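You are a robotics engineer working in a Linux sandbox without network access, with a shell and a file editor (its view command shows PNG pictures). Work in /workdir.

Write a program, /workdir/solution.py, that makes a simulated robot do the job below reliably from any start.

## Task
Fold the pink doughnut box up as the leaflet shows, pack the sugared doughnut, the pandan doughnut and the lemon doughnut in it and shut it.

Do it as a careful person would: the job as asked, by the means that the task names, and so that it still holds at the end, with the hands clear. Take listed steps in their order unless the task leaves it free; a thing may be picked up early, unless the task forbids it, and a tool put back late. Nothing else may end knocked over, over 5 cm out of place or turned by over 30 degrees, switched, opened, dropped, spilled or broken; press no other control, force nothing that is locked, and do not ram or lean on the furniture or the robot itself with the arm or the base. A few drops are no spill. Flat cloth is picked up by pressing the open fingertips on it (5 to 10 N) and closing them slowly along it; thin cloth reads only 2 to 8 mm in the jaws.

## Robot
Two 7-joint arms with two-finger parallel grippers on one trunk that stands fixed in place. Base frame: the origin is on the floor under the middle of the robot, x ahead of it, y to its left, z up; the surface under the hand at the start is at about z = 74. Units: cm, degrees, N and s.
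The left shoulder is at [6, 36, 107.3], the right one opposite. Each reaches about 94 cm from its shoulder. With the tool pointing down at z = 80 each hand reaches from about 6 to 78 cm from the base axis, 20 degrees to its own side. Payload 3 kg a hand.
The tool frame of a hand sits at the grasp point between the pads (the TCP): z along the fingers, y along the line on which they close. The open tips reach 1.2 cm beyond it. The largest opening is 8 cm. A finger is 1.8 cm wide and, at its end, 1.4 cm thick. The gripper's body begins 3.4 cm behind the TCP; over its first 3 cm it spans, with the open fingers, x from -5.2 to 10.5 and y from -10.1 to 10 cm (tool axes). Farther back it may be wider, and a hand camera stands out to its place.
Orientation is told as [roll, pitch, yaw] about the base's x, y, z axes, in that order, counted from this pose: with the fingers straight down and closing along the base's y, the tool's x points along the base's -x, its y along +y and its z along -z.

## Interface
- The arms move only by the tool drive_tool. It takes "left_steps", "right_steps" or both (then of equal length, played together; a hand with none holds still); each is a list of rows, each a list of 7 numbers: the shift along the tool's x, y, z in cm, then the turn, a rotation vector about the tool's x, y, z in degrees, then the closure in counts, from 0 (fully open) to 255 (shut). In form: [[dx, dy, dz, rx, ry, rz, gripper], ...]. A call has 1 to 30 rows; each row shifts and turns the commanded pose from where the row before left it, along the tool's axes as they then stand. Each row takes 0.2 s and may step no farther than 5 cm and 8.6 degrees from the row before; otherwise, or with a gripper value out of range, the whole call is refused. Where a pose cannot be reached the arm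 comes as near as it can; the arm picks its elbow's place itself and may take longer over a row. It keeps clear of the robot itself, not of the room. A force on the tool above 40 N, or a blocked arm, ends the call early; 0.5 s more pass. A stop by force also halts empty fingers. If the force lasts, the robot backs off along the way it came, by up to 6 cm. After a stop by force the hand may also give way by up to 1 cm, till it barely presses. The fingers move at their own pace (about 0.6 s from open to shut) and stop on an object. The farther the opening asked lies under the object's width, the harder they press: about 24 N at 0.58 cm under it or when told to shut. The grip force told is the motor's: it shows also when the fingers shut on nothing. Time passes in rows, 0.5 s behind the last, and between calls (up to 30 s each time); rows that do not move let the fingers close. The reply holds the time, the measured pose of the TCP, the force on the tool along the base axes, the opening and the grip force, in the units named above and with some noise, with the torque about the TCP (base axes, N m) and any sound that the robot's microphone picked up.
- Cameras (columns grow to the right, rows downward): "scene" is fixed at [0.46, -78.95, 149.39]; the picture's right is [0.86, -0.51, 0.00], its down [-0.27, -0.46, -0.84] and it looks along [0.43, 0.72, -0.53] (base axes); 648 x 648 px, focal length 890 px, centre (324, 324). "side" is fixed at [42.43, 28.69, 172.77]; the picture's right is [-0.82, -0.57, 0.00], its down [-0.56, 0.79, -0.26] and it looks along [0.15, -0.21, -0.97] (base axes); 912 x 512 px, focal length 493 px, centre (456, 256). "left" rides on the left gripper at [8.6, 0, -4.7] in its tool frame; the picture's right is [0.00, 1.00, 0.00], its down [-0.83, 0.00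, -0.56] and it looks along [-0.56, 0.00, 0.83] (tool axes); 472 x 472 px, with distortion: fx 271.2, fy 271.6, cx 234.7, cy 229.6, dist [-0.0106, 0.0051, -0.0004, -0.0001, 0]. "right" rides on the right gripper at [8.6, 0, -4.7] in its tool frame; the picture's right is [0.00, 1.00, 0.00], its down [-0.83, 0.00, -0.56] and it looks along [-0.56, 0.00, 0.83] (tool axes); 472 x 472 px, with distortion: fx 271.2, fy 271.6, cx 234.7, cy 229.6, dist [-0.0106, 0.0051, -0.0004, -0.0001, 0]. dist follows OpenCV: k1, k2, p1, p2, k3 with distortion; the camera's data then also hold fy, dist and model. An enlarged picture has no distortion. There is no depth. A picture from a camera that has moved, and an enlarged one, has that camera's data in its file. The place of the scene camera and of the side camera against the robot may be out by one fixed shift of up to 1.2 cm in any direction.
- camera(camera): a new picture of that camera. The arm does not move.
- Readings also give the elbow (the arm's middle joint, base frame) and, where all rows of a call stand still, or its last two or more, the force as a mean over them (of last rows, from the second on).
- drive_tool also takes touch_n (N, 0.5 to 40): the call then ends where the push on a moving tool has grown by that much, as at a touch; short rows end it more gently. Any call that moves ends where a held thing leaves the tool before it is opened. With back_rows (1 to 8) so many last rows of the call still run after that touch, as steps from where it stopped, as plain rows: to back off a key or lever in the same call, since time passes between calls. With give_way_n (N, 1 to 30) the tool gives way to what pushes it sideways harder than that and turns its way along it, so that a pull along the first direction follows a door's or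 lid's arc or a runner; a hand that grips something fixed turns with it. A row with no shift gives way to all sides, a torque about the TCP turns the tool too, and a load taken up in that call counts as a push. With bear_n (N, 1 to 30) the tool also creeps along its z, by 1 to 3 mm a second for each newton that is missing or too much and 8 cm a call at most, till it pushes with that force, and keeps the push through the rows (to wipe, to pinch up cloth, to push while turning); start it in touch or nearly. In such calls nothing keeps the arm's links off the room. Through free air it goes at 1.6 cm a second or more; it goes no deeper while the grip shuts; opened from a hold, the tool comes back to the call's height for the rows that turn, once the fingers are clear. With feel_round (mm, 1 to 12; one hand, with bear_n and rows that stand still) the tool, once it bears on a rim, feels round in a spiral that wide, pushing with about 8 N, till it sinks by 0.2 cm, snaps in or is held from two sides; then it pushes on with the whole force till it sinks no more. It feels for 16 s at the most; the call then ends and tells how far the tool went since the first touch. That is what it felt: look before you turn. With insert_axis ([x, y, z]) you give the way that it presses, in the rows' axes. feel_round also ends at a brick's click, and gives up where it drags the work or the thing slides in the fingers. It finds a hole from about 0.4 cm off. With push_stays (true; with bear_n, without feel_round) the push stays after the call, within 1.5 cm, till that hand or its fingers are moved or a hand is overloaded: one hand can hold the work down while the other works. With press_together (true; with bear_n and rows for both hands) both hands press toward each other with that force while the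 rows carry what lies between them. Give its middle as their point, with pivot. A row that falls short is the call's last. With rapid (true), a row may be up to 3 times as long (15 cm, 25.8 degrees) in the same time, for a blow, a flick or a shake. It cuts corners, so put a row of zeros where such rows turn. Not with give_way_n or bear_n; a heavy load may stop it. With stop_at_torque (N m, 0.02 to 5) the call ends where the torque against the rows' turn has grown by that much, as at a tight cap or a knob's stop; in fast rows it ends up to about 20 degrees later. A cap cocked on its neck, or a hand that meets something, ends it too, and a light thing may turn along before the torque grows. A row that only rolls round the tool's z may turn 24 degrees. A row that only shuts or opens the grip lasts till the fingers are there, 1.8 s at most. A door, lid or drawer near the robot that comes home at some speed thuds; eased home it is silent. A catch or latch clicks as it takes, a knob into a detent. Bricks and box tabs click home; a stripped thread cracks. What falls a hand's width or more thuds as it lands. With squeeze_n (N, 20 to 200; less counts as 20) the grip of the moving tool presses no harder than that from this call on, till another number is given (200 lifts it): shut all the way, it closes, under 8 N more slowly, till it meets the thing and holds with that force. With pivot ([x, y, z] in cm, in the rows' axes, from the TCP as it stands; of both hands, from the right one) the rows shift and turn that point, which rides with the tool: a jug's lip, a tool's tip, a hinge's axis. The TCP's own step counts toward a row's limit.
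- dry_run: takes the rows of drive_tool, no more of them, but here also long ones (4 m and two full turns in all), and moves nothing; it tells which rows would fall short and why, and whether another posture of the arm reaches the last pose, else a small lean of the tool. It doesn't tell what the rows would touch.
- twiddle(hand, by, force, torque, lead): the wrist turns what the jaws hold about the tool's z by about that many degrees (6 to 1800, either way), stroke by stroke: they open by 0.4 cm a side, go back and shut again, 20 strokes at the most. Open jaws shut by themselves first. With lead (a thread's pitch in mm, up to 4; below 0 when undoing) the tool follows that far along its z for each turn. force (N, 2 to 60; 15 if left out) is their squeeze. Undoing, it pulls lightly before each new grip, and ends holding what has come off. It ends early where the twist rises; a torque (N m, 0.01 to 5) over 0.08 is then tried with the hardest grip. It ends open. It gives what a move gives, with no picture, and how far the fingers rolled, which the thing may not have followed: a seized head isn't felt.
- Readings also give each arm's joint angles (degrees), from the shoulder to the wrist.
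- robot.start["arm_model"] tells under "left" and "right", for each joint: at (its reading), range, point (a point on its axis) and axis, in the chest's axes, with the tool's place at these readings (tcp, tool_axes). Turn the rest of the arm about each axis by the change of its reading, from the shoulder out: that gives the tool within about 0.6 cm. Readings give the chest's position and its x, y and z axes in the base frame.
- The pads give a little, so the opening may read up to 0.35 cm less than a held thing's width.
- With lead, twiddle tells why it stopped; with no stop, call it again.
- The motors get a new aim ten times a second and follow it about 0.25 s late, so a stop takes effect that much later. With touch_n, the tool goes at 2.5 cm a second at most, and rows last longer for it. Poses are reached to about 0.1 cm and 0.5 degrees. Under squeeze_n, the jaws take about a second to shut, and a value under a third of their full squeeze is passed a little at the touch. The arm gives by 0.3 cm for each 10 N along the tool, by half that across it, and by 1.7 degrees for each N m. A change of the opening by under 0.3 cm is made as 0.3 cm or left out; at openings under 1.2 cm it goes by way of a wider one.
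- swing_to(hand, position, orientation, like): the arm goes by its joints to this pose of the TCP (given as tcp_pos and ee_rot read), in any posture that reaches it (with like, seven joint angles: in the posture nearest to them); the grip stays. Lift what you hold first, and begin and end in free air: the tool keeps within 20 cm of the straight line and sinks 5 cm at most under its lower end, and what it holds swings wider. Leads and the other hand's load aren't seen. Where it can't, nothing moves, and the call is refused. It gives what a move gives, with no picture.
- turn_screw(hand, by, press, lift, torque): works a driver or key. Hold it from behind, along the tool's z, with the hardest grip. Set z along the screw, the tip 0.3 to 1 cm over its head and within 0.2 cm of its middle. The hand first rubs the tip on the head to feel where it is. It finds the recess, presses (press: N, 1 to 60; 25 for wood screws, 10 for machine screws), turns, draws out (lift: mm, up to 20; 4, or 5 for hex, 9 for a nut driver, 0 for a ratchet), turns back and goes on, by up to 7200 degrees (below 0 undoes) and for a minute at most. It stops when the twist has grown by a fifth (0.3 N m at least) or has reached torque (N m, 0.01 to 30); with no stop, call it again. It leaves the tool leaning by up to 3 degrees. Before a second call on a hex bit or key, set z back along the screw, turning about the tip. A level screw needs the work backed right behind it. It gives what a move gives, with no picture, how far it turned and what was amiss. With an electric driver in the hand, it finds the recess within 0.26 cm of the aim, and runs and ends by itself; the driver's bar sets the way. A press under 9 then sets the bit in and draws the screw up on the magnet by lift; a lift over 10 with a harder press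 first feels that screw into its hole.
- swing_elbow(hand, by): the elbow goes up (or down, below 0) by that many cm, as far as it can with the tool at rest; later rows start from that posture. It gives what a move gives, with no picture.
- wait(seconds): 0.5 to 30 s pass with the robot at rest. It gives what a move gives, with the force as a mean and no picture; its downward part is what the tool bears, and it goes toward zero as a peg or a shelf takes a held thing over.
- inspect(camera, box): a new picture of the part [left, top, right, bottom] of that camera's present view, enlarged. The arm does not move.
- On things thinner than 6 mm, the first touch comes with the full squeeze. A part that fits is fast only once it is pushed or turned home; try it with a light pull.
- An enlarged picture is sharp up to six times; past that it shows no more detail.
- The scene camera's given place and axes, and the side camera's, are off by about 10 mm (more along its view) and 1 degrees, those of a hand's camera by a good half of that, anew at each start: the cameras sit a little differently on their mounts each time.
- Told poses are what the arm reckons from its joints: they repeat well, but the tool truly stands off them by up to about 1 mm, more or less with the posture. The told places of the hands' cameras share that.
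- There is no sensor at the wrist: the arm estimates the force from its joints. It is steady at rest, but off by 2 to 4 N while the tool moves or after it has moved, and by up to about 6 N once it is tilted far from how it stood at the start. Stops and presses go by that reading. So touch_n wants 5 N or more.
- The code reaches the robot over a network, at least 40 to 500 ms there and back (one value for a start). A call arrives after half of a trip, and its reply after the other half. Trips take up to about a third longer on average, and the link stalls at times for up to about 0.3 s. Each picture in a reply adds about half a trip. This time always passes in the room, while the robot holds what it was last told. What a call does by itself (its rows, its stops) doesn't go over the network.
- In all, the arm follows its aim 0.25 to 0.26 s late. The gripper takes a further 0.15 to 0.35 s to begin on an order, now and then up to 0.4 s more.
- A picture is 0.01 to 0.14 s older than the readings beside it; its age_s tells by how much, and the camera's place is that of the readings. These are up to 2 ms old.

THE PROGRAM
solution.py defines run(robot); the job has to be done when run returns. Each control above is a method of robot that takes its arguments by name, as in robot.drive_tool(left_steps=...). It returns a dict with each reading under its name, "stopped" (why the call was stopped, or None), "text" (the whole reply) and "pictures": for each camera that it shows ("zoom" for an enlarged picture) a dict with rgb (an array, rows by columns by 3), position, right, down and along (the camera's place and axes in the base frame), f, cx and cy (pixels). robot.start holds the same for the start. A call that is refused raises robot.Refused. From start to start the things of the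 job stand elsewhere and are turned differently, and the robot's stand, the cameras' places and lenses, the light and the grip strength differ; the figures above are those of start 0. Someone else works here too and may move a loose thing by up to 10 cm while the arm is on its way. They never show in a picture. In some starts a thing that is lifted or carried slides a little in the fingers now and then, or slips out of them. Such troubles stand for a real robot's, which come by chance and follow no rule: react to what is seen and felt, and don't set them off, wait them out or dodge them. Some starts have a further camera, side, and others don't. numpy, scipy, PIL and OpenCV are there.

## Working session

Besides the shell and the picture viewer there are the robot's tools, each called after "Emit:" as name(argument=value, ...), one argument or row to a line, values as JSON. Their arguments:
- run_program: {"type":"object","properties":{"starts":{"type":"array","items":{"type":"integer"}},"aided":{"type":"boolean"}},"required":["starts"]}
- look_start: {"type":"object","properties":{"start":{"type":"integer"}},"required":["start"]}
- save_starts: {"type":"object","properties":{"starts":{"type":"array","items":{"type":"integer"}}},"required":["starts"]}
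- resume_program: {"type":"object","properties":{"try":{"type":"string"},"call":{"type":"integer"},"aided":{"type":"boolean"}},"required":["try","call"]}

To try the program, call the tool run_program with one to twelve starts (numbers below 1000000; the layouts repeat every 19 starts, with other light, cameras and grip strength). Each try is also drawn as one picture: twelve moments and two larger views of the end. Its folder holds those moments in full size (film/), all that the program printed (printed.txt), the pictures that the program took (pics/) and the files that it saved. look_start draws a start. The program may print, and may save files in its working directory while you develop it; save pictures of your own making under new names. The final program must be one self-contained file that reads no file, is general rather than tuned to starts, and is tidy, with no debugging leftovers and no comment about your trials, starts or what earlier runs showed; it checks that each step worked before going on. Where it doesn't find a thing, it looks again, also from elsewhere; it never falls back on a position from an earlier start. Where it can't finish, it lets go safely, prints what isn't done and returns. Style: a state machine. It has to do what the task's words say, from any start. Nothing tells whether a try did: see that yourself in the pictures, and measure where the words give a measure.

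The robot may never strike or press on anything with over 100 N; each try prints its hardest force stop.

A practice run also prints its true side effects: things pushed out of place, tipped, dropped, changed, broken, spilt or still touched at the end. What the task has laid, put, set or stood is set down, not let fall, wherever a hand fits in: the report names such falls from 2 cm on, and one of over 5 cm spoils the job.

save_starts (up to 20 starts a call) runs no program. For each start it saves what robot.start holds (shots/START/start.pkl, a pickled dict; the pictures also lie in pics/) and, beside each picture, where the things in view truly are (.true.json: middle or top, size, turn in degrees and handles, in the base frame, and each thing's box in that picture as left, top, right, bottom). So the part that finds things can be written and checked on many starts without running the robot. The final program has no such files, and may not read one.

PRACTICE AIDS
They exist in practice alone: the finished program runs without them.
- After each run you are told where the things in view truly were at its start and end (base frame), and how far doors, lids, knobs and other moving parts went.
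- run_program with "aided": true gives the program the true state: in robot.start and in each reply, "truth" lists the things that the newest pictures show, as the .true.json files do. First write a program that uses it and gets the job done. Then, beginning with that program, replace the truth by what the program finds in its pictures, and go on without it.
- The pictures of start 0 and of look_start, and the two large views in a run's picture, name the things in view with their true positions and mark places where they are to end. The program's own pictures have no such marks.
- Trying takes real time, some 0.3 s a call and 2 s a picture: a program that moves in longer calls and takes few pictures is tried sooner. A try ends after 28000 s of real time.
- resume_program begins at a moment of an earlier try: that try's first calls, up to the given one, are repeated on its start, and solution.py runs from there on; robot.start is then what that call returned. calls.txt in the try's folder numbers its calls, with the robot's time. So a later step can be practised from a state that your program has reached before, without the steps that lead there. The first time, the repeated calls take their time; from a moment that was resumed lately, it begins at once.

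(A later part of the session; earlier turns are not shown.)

```bash
cd /workdir && ls && cat src/core.py
```

```text
__pycache__
build.sh
lg
lib0.py
lib1.py
mont.py
ortho.py
pics
rect.py
runs
shots
solution.py
src
start0
import numpy as np
import cv2
from collections import namedtuple
from scipy.optimize import least_squares
from scipy.spatial.transform import Rotation

# ---------------------------------------------------------------- geometry
UP = np.array([0., 0., 1.])
DOWNWARD = np.diag([-1., 1., -1.])
SIDE = {'left': -1, 'right': 1}
OTHER = {'left': 'right', 'right': 'left'}
Pose = namedtuple('Pose', 'p R width', defaults=[None])


class Trouble(Exception):
    """A step did not work."""


def sin(a):
    return np.sin(np.radians(a))


def cos(a):
    return np.cos(np.radians(a))


def unit(v):
    v = np.asarray(v, float)
    return v / np.linalg.norm(v)


def about(axis, angle):
    return Rotation.from_rotvec(unit(axis) * np.radians(angle)).as_matrix()


def wrap(a):
    return (a + 180) % 360 - 180


class Frame:
    """A level frame that stands on the table."""

    def __init__(self, origin, yaw):
        self.o, self.yaw, self.R = np.array(origin, float), float(yaw), about(UP, yaw)

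    def world(self, p):
        return self.o + np.asarray(p, float) @ self.R.T

    def local(self, p):
        return (np.asarray(p, float) - self.o) @ self.R

    def child(self, x, y, yaw=0):
        return Frame(self.world([x, y, 0]), self.yaw + yaw)

    def pose(self, p, camera, lean=0, toward=None, at=(0, 0, 0), width=None):
        """The tool pose that has its point `at` on p. Upright, the hand has its camera on the
        bearing `camera`; from there it leans by `lean` to the bearing `toward`."""
        toward = camera if toward is None else toward
        R = self.R @ about([-sin(toward), cos(toward), 0], lean) @ about(UP, camera - 180) @ DOWNWARD
        return Pose(self.world(p) - R @ np.asarray(at, float), R, width)


# ---------------------------------------------------------------- motion
class Hands:
    """Drives both tools through poses in the base frame and keeps track of their aims."""

    def __init__(self, robot):
        self.robot, self.reply = robot, robot.start
        self.closure = {h: self.counts(self.width(h)) for h in SIDE}
        self.aim = {h: self.pose(h) for h in SIDE}

    @staticmethod
    def counts(width):
        return int(round(255 * (1 - np.clip(width, 0, 8) / 8)))

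    def pose(self, hand):
        R = Rotation.from_euler('xyz', self.reply[hand + '_ee_rot'], degrees=True).as_matrix()
        return Pose(np.array(self.reply[hand + '_tcp_pos'], float), R @ DOWNWARD)

    def force(self, hand):
        return np.array(self.reply[hand + '_wrist_force'], float)

    def width(self, hand):
        return float(self.reply[hand + '_grip_width'])

    def plan(self, ways, step, turn):
        """Cuts the ways into rows, in step with each other."""
        legs = max(len(w) for w in ways.values())
        ways = {h: [self.aim[h]] + list(w) + [w[-1]] * (legs - len(w)) for h, w in ways.items()}
        rows, closure = {h: [] for h in ways}, dict(self.closure)
        for i in range(legs):
            shift = {h: w[i + 1].p - w[i].p for h, w in ways.items()}
            spin = {h: Rotation.from_matrix(w[i].R.T @ w[i + 1].R).as_rotvec() for h, w in ways.items()}
            n = max(max(np.linalg.norm(shift[h]) / step, np.degrees(np.linalg.norm(spin[h])) / turn) for h in ways)
            n = max(1, int(np.ceil(n - 1e-6)))
            for h, w in ways.items():
                if w[i + 1].width is not None:
                    closure[h] = self.counts(w[i + 1].width)
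                for k in range(n):
                    R = w[i].R @ Rotation.from_rotvec(spin[h] * k / n).as_matrix()
                    rows[h].append([*map(float, R.T @ shift[h] / n), *map(float, np.degrees(spin[h] / n)), closure[h]])
        return rows

    def move(self, ways, step=4.5, turn=8., may_stop=False, **options):
        """Follows the ways; returns False if the call was stopped (allowed with may_stop)."""
        rows = self.plan(ways, step, turn)
        for i in range(0, len(next(iter(rows.values()))), 30):
            self.reply = self.robot.drive_tool(**{h + '_steps': r[i:i + 30] for h, r in rows.items()}, **options)
            for h, r in rows.items():
                self.closure[h] = r[i:i + 30][-1][6]
            short = 'short' in self.reply['text']
            if self.reply['stopped'] or short:
                self.aim = {h: self.pose(h) for h in SIDE}
                if may_stop and not short:
                    return False
                raise Trouble(self.reply['stopped'] or 'a pose is out of reach')
        for h, w in ways.items():
            self.aim[h] = Pose(w[-1].p, w[-1].R)
        return True

    def reaches(self, ways):
        """Tells whether the arms could follow the ways; nothing moves."""
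        rows = self.plan(ways, 400, 180)
        return 'short' not in self.robot.dry_run(**{h + '_steps': r for h, r in rows.items()})['text']

    def go(self, hand, *poses, **options):
        return self.move({hand: poses}, **options)

    def shifted(self, hand, by, width=None):
        return Pose(self.aim[hand].p + np.asarray(by, float), self.aim[hand].R, width)

    def wait(self, seconds):
        self.reply = self.robot.wait(seconds=seconds)
```

```bash
cd /workdir && cat src/dev.py src/steps.py src/exp.py build.sh lg
```

```text
# ---------------------------------------------------------------- development only
np.set_printoptions(precision=2, suppress=True, linewidth=200)
LOG = open('log.txt', 'w')
def log(*a): print(*a, file=LOG, flush=True)
SH = {'pink doughnut box ': '', 'right ': 'R', 'left ': 'L', 'lid wing': 'wing', 'wall top': 'top', ' wall': '', ' ear': 'E', ' flap': ''}
def short(n):
    for a, b in SH.items(): n = n.replace(a, b)
    return n
KNOWN = {}
class Spy:
    def __init__(s, r):
        s.r = r; s.start = r.start; s.Refused = r.Refused; s.n = 0; s.note(r.start)
    def note(s, rep):
        for t in rep.get('truth', []): KNOWN[t['name']] = dict(t, call=s.n)
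    def __getattr__(s, k):
        f = getattr(s.r, k)
        def g(*a, **kw):
            rep = f(*a, **kw); s.n += 1; s.note(rep)
            odd = [l for l in rep['text'].split('\n') if k != 'dry_run' and ('short' in l or 'sound' in l or 'heard' in l or 'microphone' in l or l.startswith('stopped'))]
            if odd: log('   !', s.n, ' '.join(odd)[:260])
            return rep
        return g
def true_box(z=74.):
    t = KNOWN['pink doughnut box']
    return Frame([t['centre'][0], t['centre'][1], z], t['yaw'])
def state(H, F, tag, hands=('left', 'right')):
    f = lambda v, k: ','.join(f'{x:.{k}f}' for x in v)
    a = ' '.join(f"{short(n)}={x['now']:.0f}" for n, x in sorted(KNOWN.items()) if 'now' in x and abs(x['now']) >= 0.5 and x['call'] == H.robot.n)
    b = KNOWN.get('pink doughnut box')
    bs = f"box({f(F.local(b['centre']), 1)})y{wrap(b['yaw'] - F.yaw):.0f}t{b['tilt']}{'' if b['call'] == H.robot.n else '?'}" if b else ''
    hs = ' '.join(f"{h[0].upper()}({f(F.local(H.pose(h).p), 1)})e({f((H.pose(h).p - H.aim[h].p) @ F.R, 1)})F({f(H.force(h) @ F.R, 0)})" for h in hands)
    log(f"{H.robot.n} {tag} t{H.reply['clock']:.0f} {hs} {bs} {a}")

# ---------------------------------------------------------------- folding
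TIP = 1.25
HALF = 0.125
PARK = {'left': Pose(np.array([48., 45, 104]), DOWNWARD), 'right': Pose(np.array([48., -20, 104]), DOWNWARD)}


def ramp(a, *knots):
    return float(np.interp(a, knots[0::2], knots[1::2]))


def raised(pose, by):
    return Pose(pose.p + UP * by, pose.R, pose.width)


def turned(pose, axis, angle, centre):
    Q = about(axis, angle)
    return Pose(centre + Q @ (pose.p - centre), Q @ pose.R, pose.width)


def underside(r, a, y=0.):
    """The point at radius r on the outer face of a panel that stands at angle a, in its hinge's frame."""
    return [r * cos(a) + HALF * sin(a), y, HALF + r * sin(a) - HALF * cos(a)]


def pusher(hinge, reach, a, lean, overlap):
    """Shut fingers behind a panel of that reach: its edge lies on their flank, later their tip on its face."""
    if a < 90 - lean:
        return hinge.pose(underside(reach, a), 0, lean, at=(-0.88, 0, TIP - overlap), width=0)
    return hinge.pose(underside(reach - overlap, a), 0, lean, at=(-0.88, 0, TIP), width=0)


class Lift:
    """Walks the shut fingertips down the cut edge of a flat panel, corner by corner, till it lies on their flank."""
    HALF, STEP = 1.38, 0.55
    YAW, ROLL = np.degrees(np.arcsin([0.2 / HALF, STEP / 2 / HALF]))

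    def __init__(self, hinge, reach, push, more, leaned=1.8):
        self.hinge, self.reach, self.push, self.more, self.leaned = hinge, reach, push, more, leaned

    def corner(self, k, x, z, yaw, roll, lean=0, up=0):
        return self.hinge.pose([x, k * self.HALF, z], yaw, np.hypot(roll, lean), np.degrees(np.arctan2(-roll, lean)),
                               at=(-0.88, -k * self.HALF, TIP - up), width=0)

    def ready(self):
        return self.corner(1, self.reach + 1, 2.5, self.YAW, 0)

    def walk(self, H, hand, note):
        far, near = self.reach + .6, self.reach - self.push
        H.go(hand, self.corner(1, far, .4, self.YAW, 0), step=.4)
        H.go(hand, self.corner(1, far, -.03, self.YAW, 0), self.corner(1, near, -.03, self.YAW, 0), step=0.15); note('push')
        top = self.STEP + .2
        H.go(hand, self.corner(1, near - self.more / 3, top, self.YAW, self.ROLL), self.corner(1, near - self.more / 2, top, 0, self.ROLL),
             self.corner(-1, near - self.more, .2, -self.YAW, self.ROLL), step=.2, turn=3); note('walk')

    def at(self, height, ease=0., overlap=STEP):
        x = np.sqrt(self.reach ** 2 - height ** 2) - self.push - self.more + ease
        k = ramp(height, .7, 1, 1.4, 0)
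        return self.corner(-1, x, height + .2, -self.YAW * k, self.ROLL * k, ramp(height, .6, 0, self.leaned, 27), overlap)


def grip_pose(hand, box, x=0., z=3.9, width=0, lean=0):
    return box.pose([x, -5.7, z], 180 if hand == 'left' else 0, lean, width=width)


def pinch_front(H, hand, box, note, x=0., press=0., lean=0):
    g = lambda z, w: grip_pose(hand, box, x, z, w, lean)
    H.go(hand, g(26, 4), g(9, 4))
    H.go(hand, g(3.9 + press, 4), g(3.9 + press, 0), step=1.5)
    if press:
        H.go(hand, g(3.9 + press, 0), g(3.9, 0), step=.2)
    note('pinch')


def drag(H, hand, goals, note, x=0.):
    H.go(hand, *[grip_pose(hand, F, x) for F in goals], step=1.5, turn=5); note('dragged')


def let_go(H, hand, park=True):
    H.go(hand, H.shifted(hand, [0, 0, 0], 3)); H.go(hand, H.shifted(hand, [0, 0, 6]), H.shifted(hand, [0, 0, 22]), *[PARK[hand]] * park)


def holder(box, x, y, bearing, lean, depth):
    """Open fingers that press on the card with the lower edges of their tips."""
    return box.pose([x, y, 2 * HALF - depth], bearing, lean, at=(.88, 0, TIP), width=8)


def raise_front(H, box, note):
    front = box.child(3.0, -5.65, -90)
    lift = Lift(front, 6.5, .7, .3)
    base = lambda d: holder(box, -2.5, 3.8, 135, 25, d)
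    H.move({'left': [base(-20), base(-1)], 'right': [raised(lift.ready(), 18), lift.ready()]})
    H.go('left', base(.55), step=.3); note('hold')
    lift.walk(H, 'right', note)
    H.go('right', *[lift.at(6.5 * sin(a), ramp(a, 25, 0, 45, .5), ramp(a, 25, .55, 60, 1.3)) for a in (6, 7.5, 9, 11, 13, 15, 17, 19, 22, 25, 28, 31, 35, 40, 45, 50, 55, 60)]); note('up')
    H.go('right', *[pusher(front, 6.5, a, 27, 1.0) for a in (50, 40, 30, 20)], step=1); note('rest')


def crease_front(H, box, note, top, seconds):
    front = box.child(3.0, -5.65, -90)
    wall = lambda d: holder(box, -4, 9.5, 135, 25, d)
    H.go('left', H.shifted('left', [0, 0, 2]), wall(-1.5), wall(-.6)); H.go('left', wall(.7), step=0.3); note('rehold')
    way = lambda a: pusher(front, 6.5, a, ramp(a, 70, 27, 120, 15), 1.3)
    H.go('right', *map(way, np.arange(25, top + 1, 5)), step=1); note(f'to{top}')
    for _ in range(seconds // 30): H.wait(30)
    H.go('right', *map(way, np.arange(top - 5, 59, -10)), step=1.5); note('back')
    H.move({'right': [H.shifted('right', [0, 0, 20]), PARK['right']], 'left': [wall(-22), PARK['left']]}); note('end')


def fold_back(H, box, note, start, top, seconds):
    R = 23.35
    hinge = lambda a: box.child(ramp(a, 66, 4.5, 100, -1), 5.65, 90)
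    hold = lambda d: holder(box, 20, 0, 0, 25, d)
    lean = lambda a: ramp(a, 120, 27, 140, 18)
    way = lambda a: pusher(hinge(a), R, a, lean(a), R - ramp(a, 95, 20, 110, 17, 120, 12, 128, 8, 134, 5.5))
    if start < 20:
        lift = Lift(hinge(0), R, .5, .25)
        H.move({'right': [hold(-25), hold(-8), hold(-1)], 'left': [raised(lift.ready(), 20), raised(lift.ready(), 8), lift.ready()]})
        H.go('right', hold(.7), step=.3); note('hold')
        lift.walk(H, 'left', note)
        H.go('left', *[lift.at(h) for h in (.8, 1, 1.2, 1.4, 1.6, 1.8, 2.2, 2.8, 3.4, 4, 5, 6, 7, 8.5, 10)]); note('up')
        first = lambda a: pusher(hinge(a), R - ramp(a, 30, .6, 70, .2), a, 27, ramp(a, 35, .55, 55, 1.2, 64, 1.2, 75, 3))
        H.go('left', *map(first, range(30, 76, 5)), step=1.5); note('to75')
        start = 80
    else:
        first = pusher(hinge(start), 26, start, 27, 3)
        H.move({'right': [hold(-25), hold(-1), hold(-1)], 'left': [Pose(np.array([*first.p[:2], 104]), first.R, 0), first, way(start)]})
        H.go('right', hold(.7), step=.3); note('hold')
    H.go('left', *map(way, [*range(start, 96, 5), *range(100, 121, 4), *range(122, top + 1, 2)]), step=1.5); note('top')
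    for _ in range(seconds // 30): H.wait(30)
    H.go('left', *map(way, [*range(top - 4, 99, -4), 90, 80, 70]), step=2.5); note('rest')
    H.go('left', raised(way(70), 8), raised(way(70), 12), raised(PARK['left'], 4))
    H.go('right', hold(-12), hold(-28), PARK['right']); note('end')


class Side:
    """The box frame as seen from one of its ends: x points out of that end."""

    def __init__(self, box, hand):
        self.box, self.hand, self.other, self.k = box, hand, OTHER[hand], SIDE[hand]

    def bearing(self, b):
        return b if self.k > 0 else 180 - b

    def pose(self, p, camera, lean=0, toward=None, at=(0, 0, 0), width=None):
        toward = camera if toward is None else toward
        return self.box.pose([self.k * p[0], p[1], p[2]], self.bearing(camera), lean, self.bearing(toward), (at[0], self.k * at[1], at[2]), width)


def hold_front(H, S, note, x=-5.5, press=.35):
    g = lambda z, w: S.pose([x, -5.7, z + .5], 180, 20, width=w)
    H.go(S.other, g(26, 4), g(9, 4)); H.go(S.other, g(4.2 + press, 4), g(4.2 + press, 0), step=1.5)
    H.go(S.other, g(4.2 + press, 0), g(4.2, 0), step=.2); note('pinch')


def front_ear(H, S, note, top=150, seconds=20):
    def way(e, z=3.7):
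        n = np.array([-sin(e), cos(e)])
        touch = np.array([10.5, -5.65]) + 3.4 * np.array([cos(e), sin(e)]) - HALF * n
        return S.pose([*touch, z], -90, at=(-.88 * np.clip(cos(e) * 3, -1, 1), 4 + ramp(e, 0, .7, 20, 2.2), 0), width=8)
    H.go(S.hand, S.pose([26, -8, 22], -90, width=8), raised(way(-35), 5)); H.go(S.hand, way(-35), step=2)
    for A in (range(-20, 91, 10), range(100, top + 1, 10)):
        H.go(S.hand, *map(way, A), step=1); note(f'ear{A[-1]}')
    H.wait(seconds)
    H.go(S.hand, *map(way, range(top - 10, 49, -10)), step=1.5); note('rest')
    H.go(S.hand, S.pose([26, -5, 12], -90, width=8))


def back_ear(H, S, note, top=155, seconds=20):
    def way(e, r=None):
        r = 4.6 / cos(e) if e < 10 else ramp(e, 10, 4.6, 60, 3.8, 120, 2.8)
        touch = np.array([10.5, 5.65]) + r * np.array([cos(e), -sin(e)]) + HALF * np.array([sin(e), cos(e)])
        return S.pose([*touch, 3.1], 180, 60, 0, at=(.88, 1.38 * np.clip(cos(e) * 2, -1, 1) * SGN, TIP), width=0)
    SGN = -1
    first = way(-30)
    H.go(S.hand, S.pose([26, 0, 16], -90, width=0), S.pose([26, 4, 12], -135, 30, 0), S.pose([21, 9, 6], 180, 60, 0)); note('near')
    H.go(S.hand, first, step=1.5); note('behind')
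    for A in (range(-20, 91, 10), range(95, 121, 5), range(125, top + 1, 5)):
        H.go(S.hand, *map(way, A), step=1); note(f'ear{A[-1]}')
    H.wait(seconds)
    H.go(S.hand, *map(way, range(top - 10, 49, -10)), step=1.5); note('rest')
    H.go(S.hand, S.pose([21, 2, 6], 180, 60, 0), S.pose([26, 0, 12], -135, 30, 0), S.pose([28, 0, 16], -90)); note('away')


def lift_flap(H, S, note):
    R = 13.58
    hinge = S.box.child(S.k * 10.82, 0, S.bearing(0))
    lift = Lift(hinge, R, .5, .25, 4.5)
    H.go(S.hand, raised(lift.ready(), 12), lift.ready())
    lift.walk(H, S.hand, note)
    H.go(S.hand, *[lift.at(h) for h in (.8, 1, 1.2, 1.4, 1.6, 1.8, 2.2, 2.8, 3.4, 4, 5, 6)]); note('up')
    H.go(S.hand, *[pusher(hinge, R - ramp(a, 30, .6, 70, .2), a, 27, ramp(a, 35, .55, 55, 1.2)) for a in range(30, 71, 5)], step=1.5); note('to70')
    H.wait(15)
    H.go(S.hand, *[pusher(hinge, R, a, 27, 1.5) for a in range(60, 29, -10)], step=1.5); note('rest')
    H.go(S.hand, S.pose([27, 0, 8], 0, 20), S.pose([30, 0, 12], -90, width=8)); note('away')


def roll_flap(H, S, note):
    def pose(x, z, lean, at, width):
        upright = S.pose([x, -.8, z], -90, lean, 0, at, width)
        return turned(upright, S.box.R[:, 0], 8, S.box.world([0, -.8, z]))

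    def rising(a):
        x, _, z = underside(13.4, a)
        return pose(10.82 + x, z, ramp(a, 30, 0, 60, 20), (0, 5.38, TIP - 1.6), 8)

    def rolling(a, width=8):
        x, _, z = underside(ramp(a, 110, 4.6, 180, 4, 210, 3.4), a)
        return pose(10.35 + x, ramp(a, 180, 7, 230, 6.55) + z, ramp(a, 130, 20, 200, 0), (0, width / 2 + ramp(a, 150, 1.38, 190, 0), TIP), width)
    H.go(S.hand, pose(25.5, 6.6, 0, (0, 5.38, TIP - 1.6), 8), rising(29), step=2)
    for name, A in (('to85', map(rising, range(35, 86, 5))), ('to140', map(rolling, range(110, 141, 10))), ('to180', map(rolling, range(150, 181, 10))), ('to200', map(rolling, (190, 200)))):
        H.go(S.hand, *A, step=1); note(name)
    H.go(S.hand, *[rolling(200, w) for w in (7.5, 7, 6.5, 6, 5.5, 5, 4.5, 4.1)], step=1); note('backed')
    for x, z, w in ((9.05, 4.1, 3.8), (9.6, 3.5, 2.6), (10.1, 3.3, 1.5), (10.4, 3.2, 0), (10.4, 3.1, 2.2)):
        for _ in range(3):
            if H.go(S.hand, pose(x, z, 0, (0, 0, 0), w), step=.4, may_stop=True): break
            if 'force' in H.reply['stopped']: raise Trouble('force')
        H.wait(.5); note(f'clamp{w} {H.width(S.hand)}')
    H.go(S.hand, pose(10.4, 9, 0, (0, 0, 0), 3), S.pose([24, -3, 14], -90)); note('away')


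def hold_back(H, S, note, angle=86):
    def g(u, z, w):
        pose = S.pose([-10.5 - u, 5.65, z], 0, 68, 180, width=w)
        return turned(pose, S.box.R[:, 0], angle - 90, S.box.world([0, 5.65, HALF]))
    H.go(S.other, S.pose([-30, 0, 18], -90, width=6), S.pose([-27, 4, 12], -45, 35, 180), g(10, 6, 6))
    H.go(S.other, g(4.2, 4, 6), g(4.2, 4, 0), step=2); H.wait(.5); note('ear held')

def run(robot):
    H = Hands(Spy(robot)); box = true_box()
    note = lambda tag: state(H, box, tag, ['left'])
    S = Side(box, 'right'); H.closure['left'] = 255
    H.go('left', H.shifted('left', [0, 0, 0], 5)); H.go('left', S.pose([-22, 6, 7], 0, 68, 180), S.pose([-27, 4, 12], -45, 35, 180), S.pose([-30, 0, 18], -90))
    box = true_box(); S = Side(box, 'left')
    hold_front(H, S, note)
    front_ear(H, S, note)
    back_ear(H, S, note)
    lift_flap(H, S, note)
    roll_flap(H, S, note)
    let_go(H, 'right'); H.go('left', PARK['left']); note('end')
    robot.camera(camera='scene')
#!/bin/bash
cd /workdir/src && cat "$@" > ../solution.py && python3 -m py_compile ../solution.py
#!/bin/bash
cut -c1-${1:-200} $(ls -d /workdir/runs/* | tail -1)/log.txt
```

```bash
cd /workdir && ls runs | tail -5; ls runs/042_start5 runs/042_start5/film runs/043_start5; cat runs/043_start5/log.txt | cut -c1-220; cat runs/042_start5/log.txt | cut -c1-220
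```

```text
039_start5
040_start5
041_start5
042_start5
043_start5
runs/042_start5:
calls.txt
film
film.png
log.txt
printed.txt
solution.py

runs/042_start5/film:
00_341s.png
01_341s.png
02_361s.png
03_361s.png
04_361s.png
05_382s.png
06_382s.png
07_403s.png
08_403s.png
09_403s.png
10_424s.png
11_424s.png

runs/043_start5:
calls.txt
film
film.png
log.txt
pics
printed.txt
solution.py
5 pinch t437 L(-29.9,-0.0,18.0)e(0.1,-0.0,0.0)F(-2,-2,-0) box(0.0,-0.2,0.1)y0t0 back=88 front=90 LfrontE=-1 lid=1 RbackE=90 RfrontE=90 Rinner=96 Router=90 Rtop=84
8 ear90 t444 L(-16.9,-2.3,3.6)e(-0.1,-0.1,-0.1)F(-3,-3,1) box(0.1,0.1,0.2)y-1t0 front=90 LbackE=1 LfrontE=90 RbackE=90 RfrontE=90 Rinner=96 Router=90 Rtop=84
9 ear150 t447 L(-13.9,-2.9,3.7)e(-0.0,0.0,0.0)F(-2,-0,-1) box(0.1,-0.1,0.2)y0t0 front=90 LbackE=1 LfrontE=151 RbackE=90 RfrontE=90 Rinner=96 Router=90 Rtop=84
11 rest t470 L(-19.0,-4.1,3.7)e(-0.0,-0.1,0.0)F(-0,-2,0) box(0.0,-0.2,0.1)y0t0 front=90 LbackE=1 LfrontE=89 RbackE=90 RfrontE=90 Rinner=96 Router=90 Rtop=84
13 near t476 L(-21.0,8.9,6.0)e(-0.0,-0.1,0.0)F(-2,-3,-2) box(0.0,-0.2,0.2)y0t0 back=88 front=90 LbackE=1 RbackE=90 RfrontE=90 Rinner=96 Router=90 Rtop=84
14 behind t478 L(-16.7,9.7,2.9)e(-0.1,-0.1,-0.1)F(-2,-2,-2) box(0.0,-0.2,0.1)y0t0 front=90 LbackE=1 RbackE=90 RfrontE=90 Rinner=96 Router=90 Rtop=84
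15 ear90 t481 L(-12.3,2.2,3.0)e(-0.2,-0.1,0.0)F(-6,-2,-0) box(0.6,0.4,0.1)y-4t0 front=90 LbackE=79 LfrontE=89 Lwing=58 RfrontE=90 Rinner=96 Router=90 Rtop=84
16 ear120 t483 L(-10.9,1.7,2.9)e(-0.2,-0.1,-0.0)F(-6,-3,-1) box(0.6,0.4,0.2)y-3t0 front=90 LbackE=96 LfrontE=96 Lwing=76 RfrontE=90 Rinner=96 Router=90 Rtop=84
17 ear155 t485 L(-9.7,2.9,2.9)e(-0.1,-0.1,-0.0)F(-5,-4,-3) box(0.6,0.4,0.2)y-4t0 front=89 LbackE=120 LfrontE=89 Lwing=90 RbackE=90 RfrontE=90 Rinner=96 Router=90 Rtop=84
19 rest t509 L(-14.5,3.9,2.9)e(-0.1,-0.1,-0.0)F(-2,-1,-2) box(0.1,0.0,0.1)y0t0 front=90 LbackE=76 LfrontE=89 Lwing=54 RfrontE=90 Rinner=96 Router=90 Rtop=84
20 away t513 L(-28.0,-0.1,16.0)e(-0.0,-0.1,0.0)F(-1,-2,0) box(0.0,-0.1,0.1)y0t0 back=88 front=90 LfrontE=89 lid=-1 RbackE=90 RfrontE=90 Rinner=96 Router=90 Rtop=84
23 push t522 L(-25.1,-0.2,1.3)e(-0.2,-0.0,0.1)F(-5,-1,0) box(0.1,-0.1,0.1)y0t0 back=88 front=90 LbackE=76 RbackE=90 RfrontE=90 Rinner=96 Router=90 Rtop=84
24 walk t525 L(-24.9,0.4,1.8)e(-0.2,-0.0,0.1)F(-7,-1,1) box(0.2,-0.1,0.1)y0t0 back=88 front=90 LbackE=76 Linner=2 Louter=2 Ltop=2 RbackE=90 RfrontE=90 Rinner=96 Router=90 Rtop=84
25 up t528 L(-23.4,-0.1,6.5)e(-0.1,-0.1,0.0)F(-5,-0,0) box(0.2,-0.1,0.2)y0t0 back=88 front=90 LbackE=76 Linner=12 Louter=16 Ltop=13 RbackE=90 RfrontE=90 Rinner=96 Router=90 Rtop=84
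26 to70 t531 L(-16.5,-0.0,12.3)e(-0.0,-0.0,0.0)F(-3,-1,-1) box(0.1,-0.1,0.2)y0t0 front=90 LbackE=86 Linner=8 Lwing=53 Louter=60 Ltop=13 RbackE=90 RfrontE=90 Rinner=96 Router=90 Rtop=84
28 rest t550 L(-23.3,-0.1,6.2)e(0.1,-0.1,-0.0)F(-2,-1,-2) box(0.1,-0.1,0.1)y0t0 back=88 front=90 LbackE=81 Linner=1 Louter=33 Ltop=6 RbackE=90 RfrontE=90 Rinner=96 Router=90 Rtop=84
29 away t553 L(-30.0,-0.0,12.1)e(0.0,-0.0,0.1)F(-2,-1,1) box(0.0,-0.2,0.1)y0t0 back=88 front=90 Linner=1 Ltop=6 lid=-1 RbackE=90 RfrontE=90 Rinner=96 Router=90 Rtop=84
31 to85 t560 L(-17.0,-0.5,11.3)e(0.0,-0.0,0.0)F(-3,-1,0) box(0.1,-0.1,0.2)y0t0 front=90 LfrontE=89 Linner=4 Lwing=75 Louter=80 Ltop=10 RbackE=90 RfrontE=90 Rinner=96 Router=90 Rtop=84
32 to140 t562 L(-12.6,-0.8,9.8)e(0.0,-0.0,0.2)F(-3,0,4) box(0.2,-0.1,0.2)y0t0 front=90 LbackE=90 LfrontE=90 Linner=14 Lwing=162 Louter=90 Ltop=34 RfrontE=90 Rinner=96 Router=90 Rtop=84
33 to180 t564 L(-10.7,-1.0,8.1)e(0.1,-0.1,0.0)F(-2,-1,1) box(0.1,-0.1,0.1)y0t0 front=90 LbackE=90 LfrontE=90 Linner=11 Lwing=90 Louter=90 Ltop=76 RfrontE=90 Rinner=96 Router=90 Rtop=84
34 to200 t565 L(-10.8,-1.0,7.1)e(0.1,-0.0,0.0)F(-2,-1,2) box(0.1,-0.1,0.1)y0t0 front=90 LbackE=89 LfrontE=90 Linner=11 Lwing=97 Louter=89 Ltop=97 RfrontE=90 Rinner=96 Router=90 Rtop=84
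35 backed t568 L(-9.0,-1.0,7.1)e(-0.0,-0.0,-0.0)F(-3,-2,3) box(0.1,-0.1,0.1)y0t0 front=90 LbackE=89 LfrontE=89 Linner=11 Lwing=132 Louter=88 Ltop=98 RfrontE=90 Rinner=96 Router=90 Rtop=84
37 clamp3.8 3.78 t572 L(-9.0,-0.8,4.2)e(0.0,0.0,0.1)F(-0,-4,1) box(0.1,-0.1,0.1)y0t0 front=90 LbackE=89 LfrontE=89 Linner=47 Lwing=134 Louter=89 Ltop=98 RfrontE=90 Rinner=96 Router=90 Rtop=84
39 clamp2.6 2.48 t574 L(-9.5,-0.8,3.8)e(0.1,0.0,0.3)F(3,-3,6) box(0.1,-0.1,0.1)y0t0 front=90 LbackE=90 LfrontE=90 Linner=60 Lwing=127 Louter=90 Ltop=99 RfrontE=90 Rinner=96 Router=90 Rtop=84
41 clamp1.5 2.01 t578 L(-9.9,-0.7,3.8)e(0.2,0.1,0.5)F(4,-4,11) box(0.0,-0.1,0.1)y0t0 front=90 LbackE=89 LfrontE=90 Linner=76 Lwing=121 Louter=89 Ltop=89 RfrontE=90 Rinner=96 Router=90 Rtop=84
43 clamp0 1.95 t580 L(-10.0,-0.7,3.8)e(0.4,0.1,0.6)F(10,-4,12) box(-0.1,-0.1,0.1)y0t0 front=90 LbackE=89 LfrontE=89 Linner=80 Lwing=120 Louter=89 Ltop=86 RfrontE=90 Rinner=96 Router=90 Rtop=84
45 clamp2.2 2.45 t583 L(-10.0,-0.7,3.6)e(0.4,0.1,0.5)F(8,-4,14) box(-0.1,-0.1,0.1)y0t0 front=90 LbackE=89 LfrontE=89 Linner=76 Lwing=120 Louter=89 Ltop=89 RfrontE=90 Rinner=96 Router=90 Rtop=84
46 away t586 L(-23.9,-2.9,14.1)e(0.1,0.1,0.1)F(-2,-1,1) box(0.0,-0.2,0.2)y0t0 back=88 front=90 Linner=47 Ltop=64 lid=-1 RbackE=90 RfrontE=90 Rinner=96 Router=90 Rtop=84
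49 end t594 L(-19.7,-3.3,30.0)e(0.2,-0.0,-0.0)F(-0,-2,1) box(0.1,-0.2,0.1)y0t0 back=88 front=90 LbackE=86 LfrontE=89 Linner=47 Lwing=86 Louter=61 Ltop=64 lid=-1 tuck=1
2 clamp2.6 2.48 t406 R(9.6,-0.6,3.7)e(-0.0,0.2,0.3)F(-1,2,4) box(-0.3,-0.5,0.1)y-2t0 LbackE=2 RbackE=89 RfrontE=89 Rinner=63 Router=89 Rtop=98
4 clamp1.5 1.77 t408 R(9.9,-0.7,3.8)e(-0.2,0.1,0.4)F(-2,2,8) box(-0.2,-0.5,0.1)y-2t0 LbackE=2 RbackE=89 RfrontE=89 Rinner=90 Router=89 Rtop=79
6 clamp0 0.93 t411 R(10.3,-0.6,3.8)e(-0.1,0.2,0.4)F(-1,2,10) box(-0.2,-0.5,0.1)y-2t0 LbackE=1 RbackE=90 RfrontE=90 Rinner=107 Router=90 Rtop=73
8 clamp0 0.93 t414 R(10.3,-0.6,3.8)e(-0.1,0.2,0.7)F(1,0,15) box(-0.2,-0.5,0.1)y-2t0 LbackE=1 RbackE=90 RfrontE=90 Rinner=107 Router=90 Rtop=73
   ! 9 heard: click, click
9 open t415 R(10.3,-0.7,3.7)e(-0.1,0.1,0.3)F(-2,0,7) box(-0.2,-0.5,0.1)y-2t0 LbackE=1 RbackE=90 RfrontE=90 Rinner=96 Router=90 Rtop=84
10 away t418 R(24.0,-3.0,14.1)e(-0.0,0.0,0.1)F(-2,-1,-0) box(-0.2,-0.2,0.2)y-1t0 back=87 LbackE=1 LfrontE=-1 lid=1 Router=90 Rtop=84
11 later t424 R(24.0,-3.0,14.0)e(-0.0,0.0,0.0)F(-2,-1,-1) box(-0.2,-0.2,0.2)y-1t0 back=87 LbackE=1 LfrontE=-1 lid=1 Router=90 Rtop=84
clock: 423.6
left_tcp_pos: [56.92, 39.37, 77.78]
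left_ee_rot: [8.2, 68.0, 97.2]
left_wrist_force: [-2.9, 2.6, -0.2]
left_mean force: [-2.92, 2.57, -0.05]
left_torque: [-0.51, 0.02, 0.31]
left_grip_width: 0.28
left_grip_force: 28.9
left_joint angles: [-21.0, 44.2, -1.4, 110.5, 60.3, 80.6, 26.3]
left_elbow: [32.01, 46.19, 124.21]
right_tcp_pos: [48.14, 0.83, 88.05]
right_ee_rot: [-0.2, 0.0, -0.1]
right_wrist_force: [-1.3, 2.3, -0.6]
right_mean force: [-1.39, 2.3, -0.66]
right_torque: [-0.23, -0.34, -0.01]
right_grip_width: 3.01
right_grip_force: 0.0
right_joint angles: [51.8, 18.6, -10.5, 125.2, 5.4, 36.8, 37.6]
right_elbow: [18.2, -23.0, 134.7]
chest position: [0.02, -0.01, 107.29]
chest axes: [[1.0, 0.0, 0.0], [0.0, 1.0, 0.0], [0.0, 0.0, 1.0]]
```

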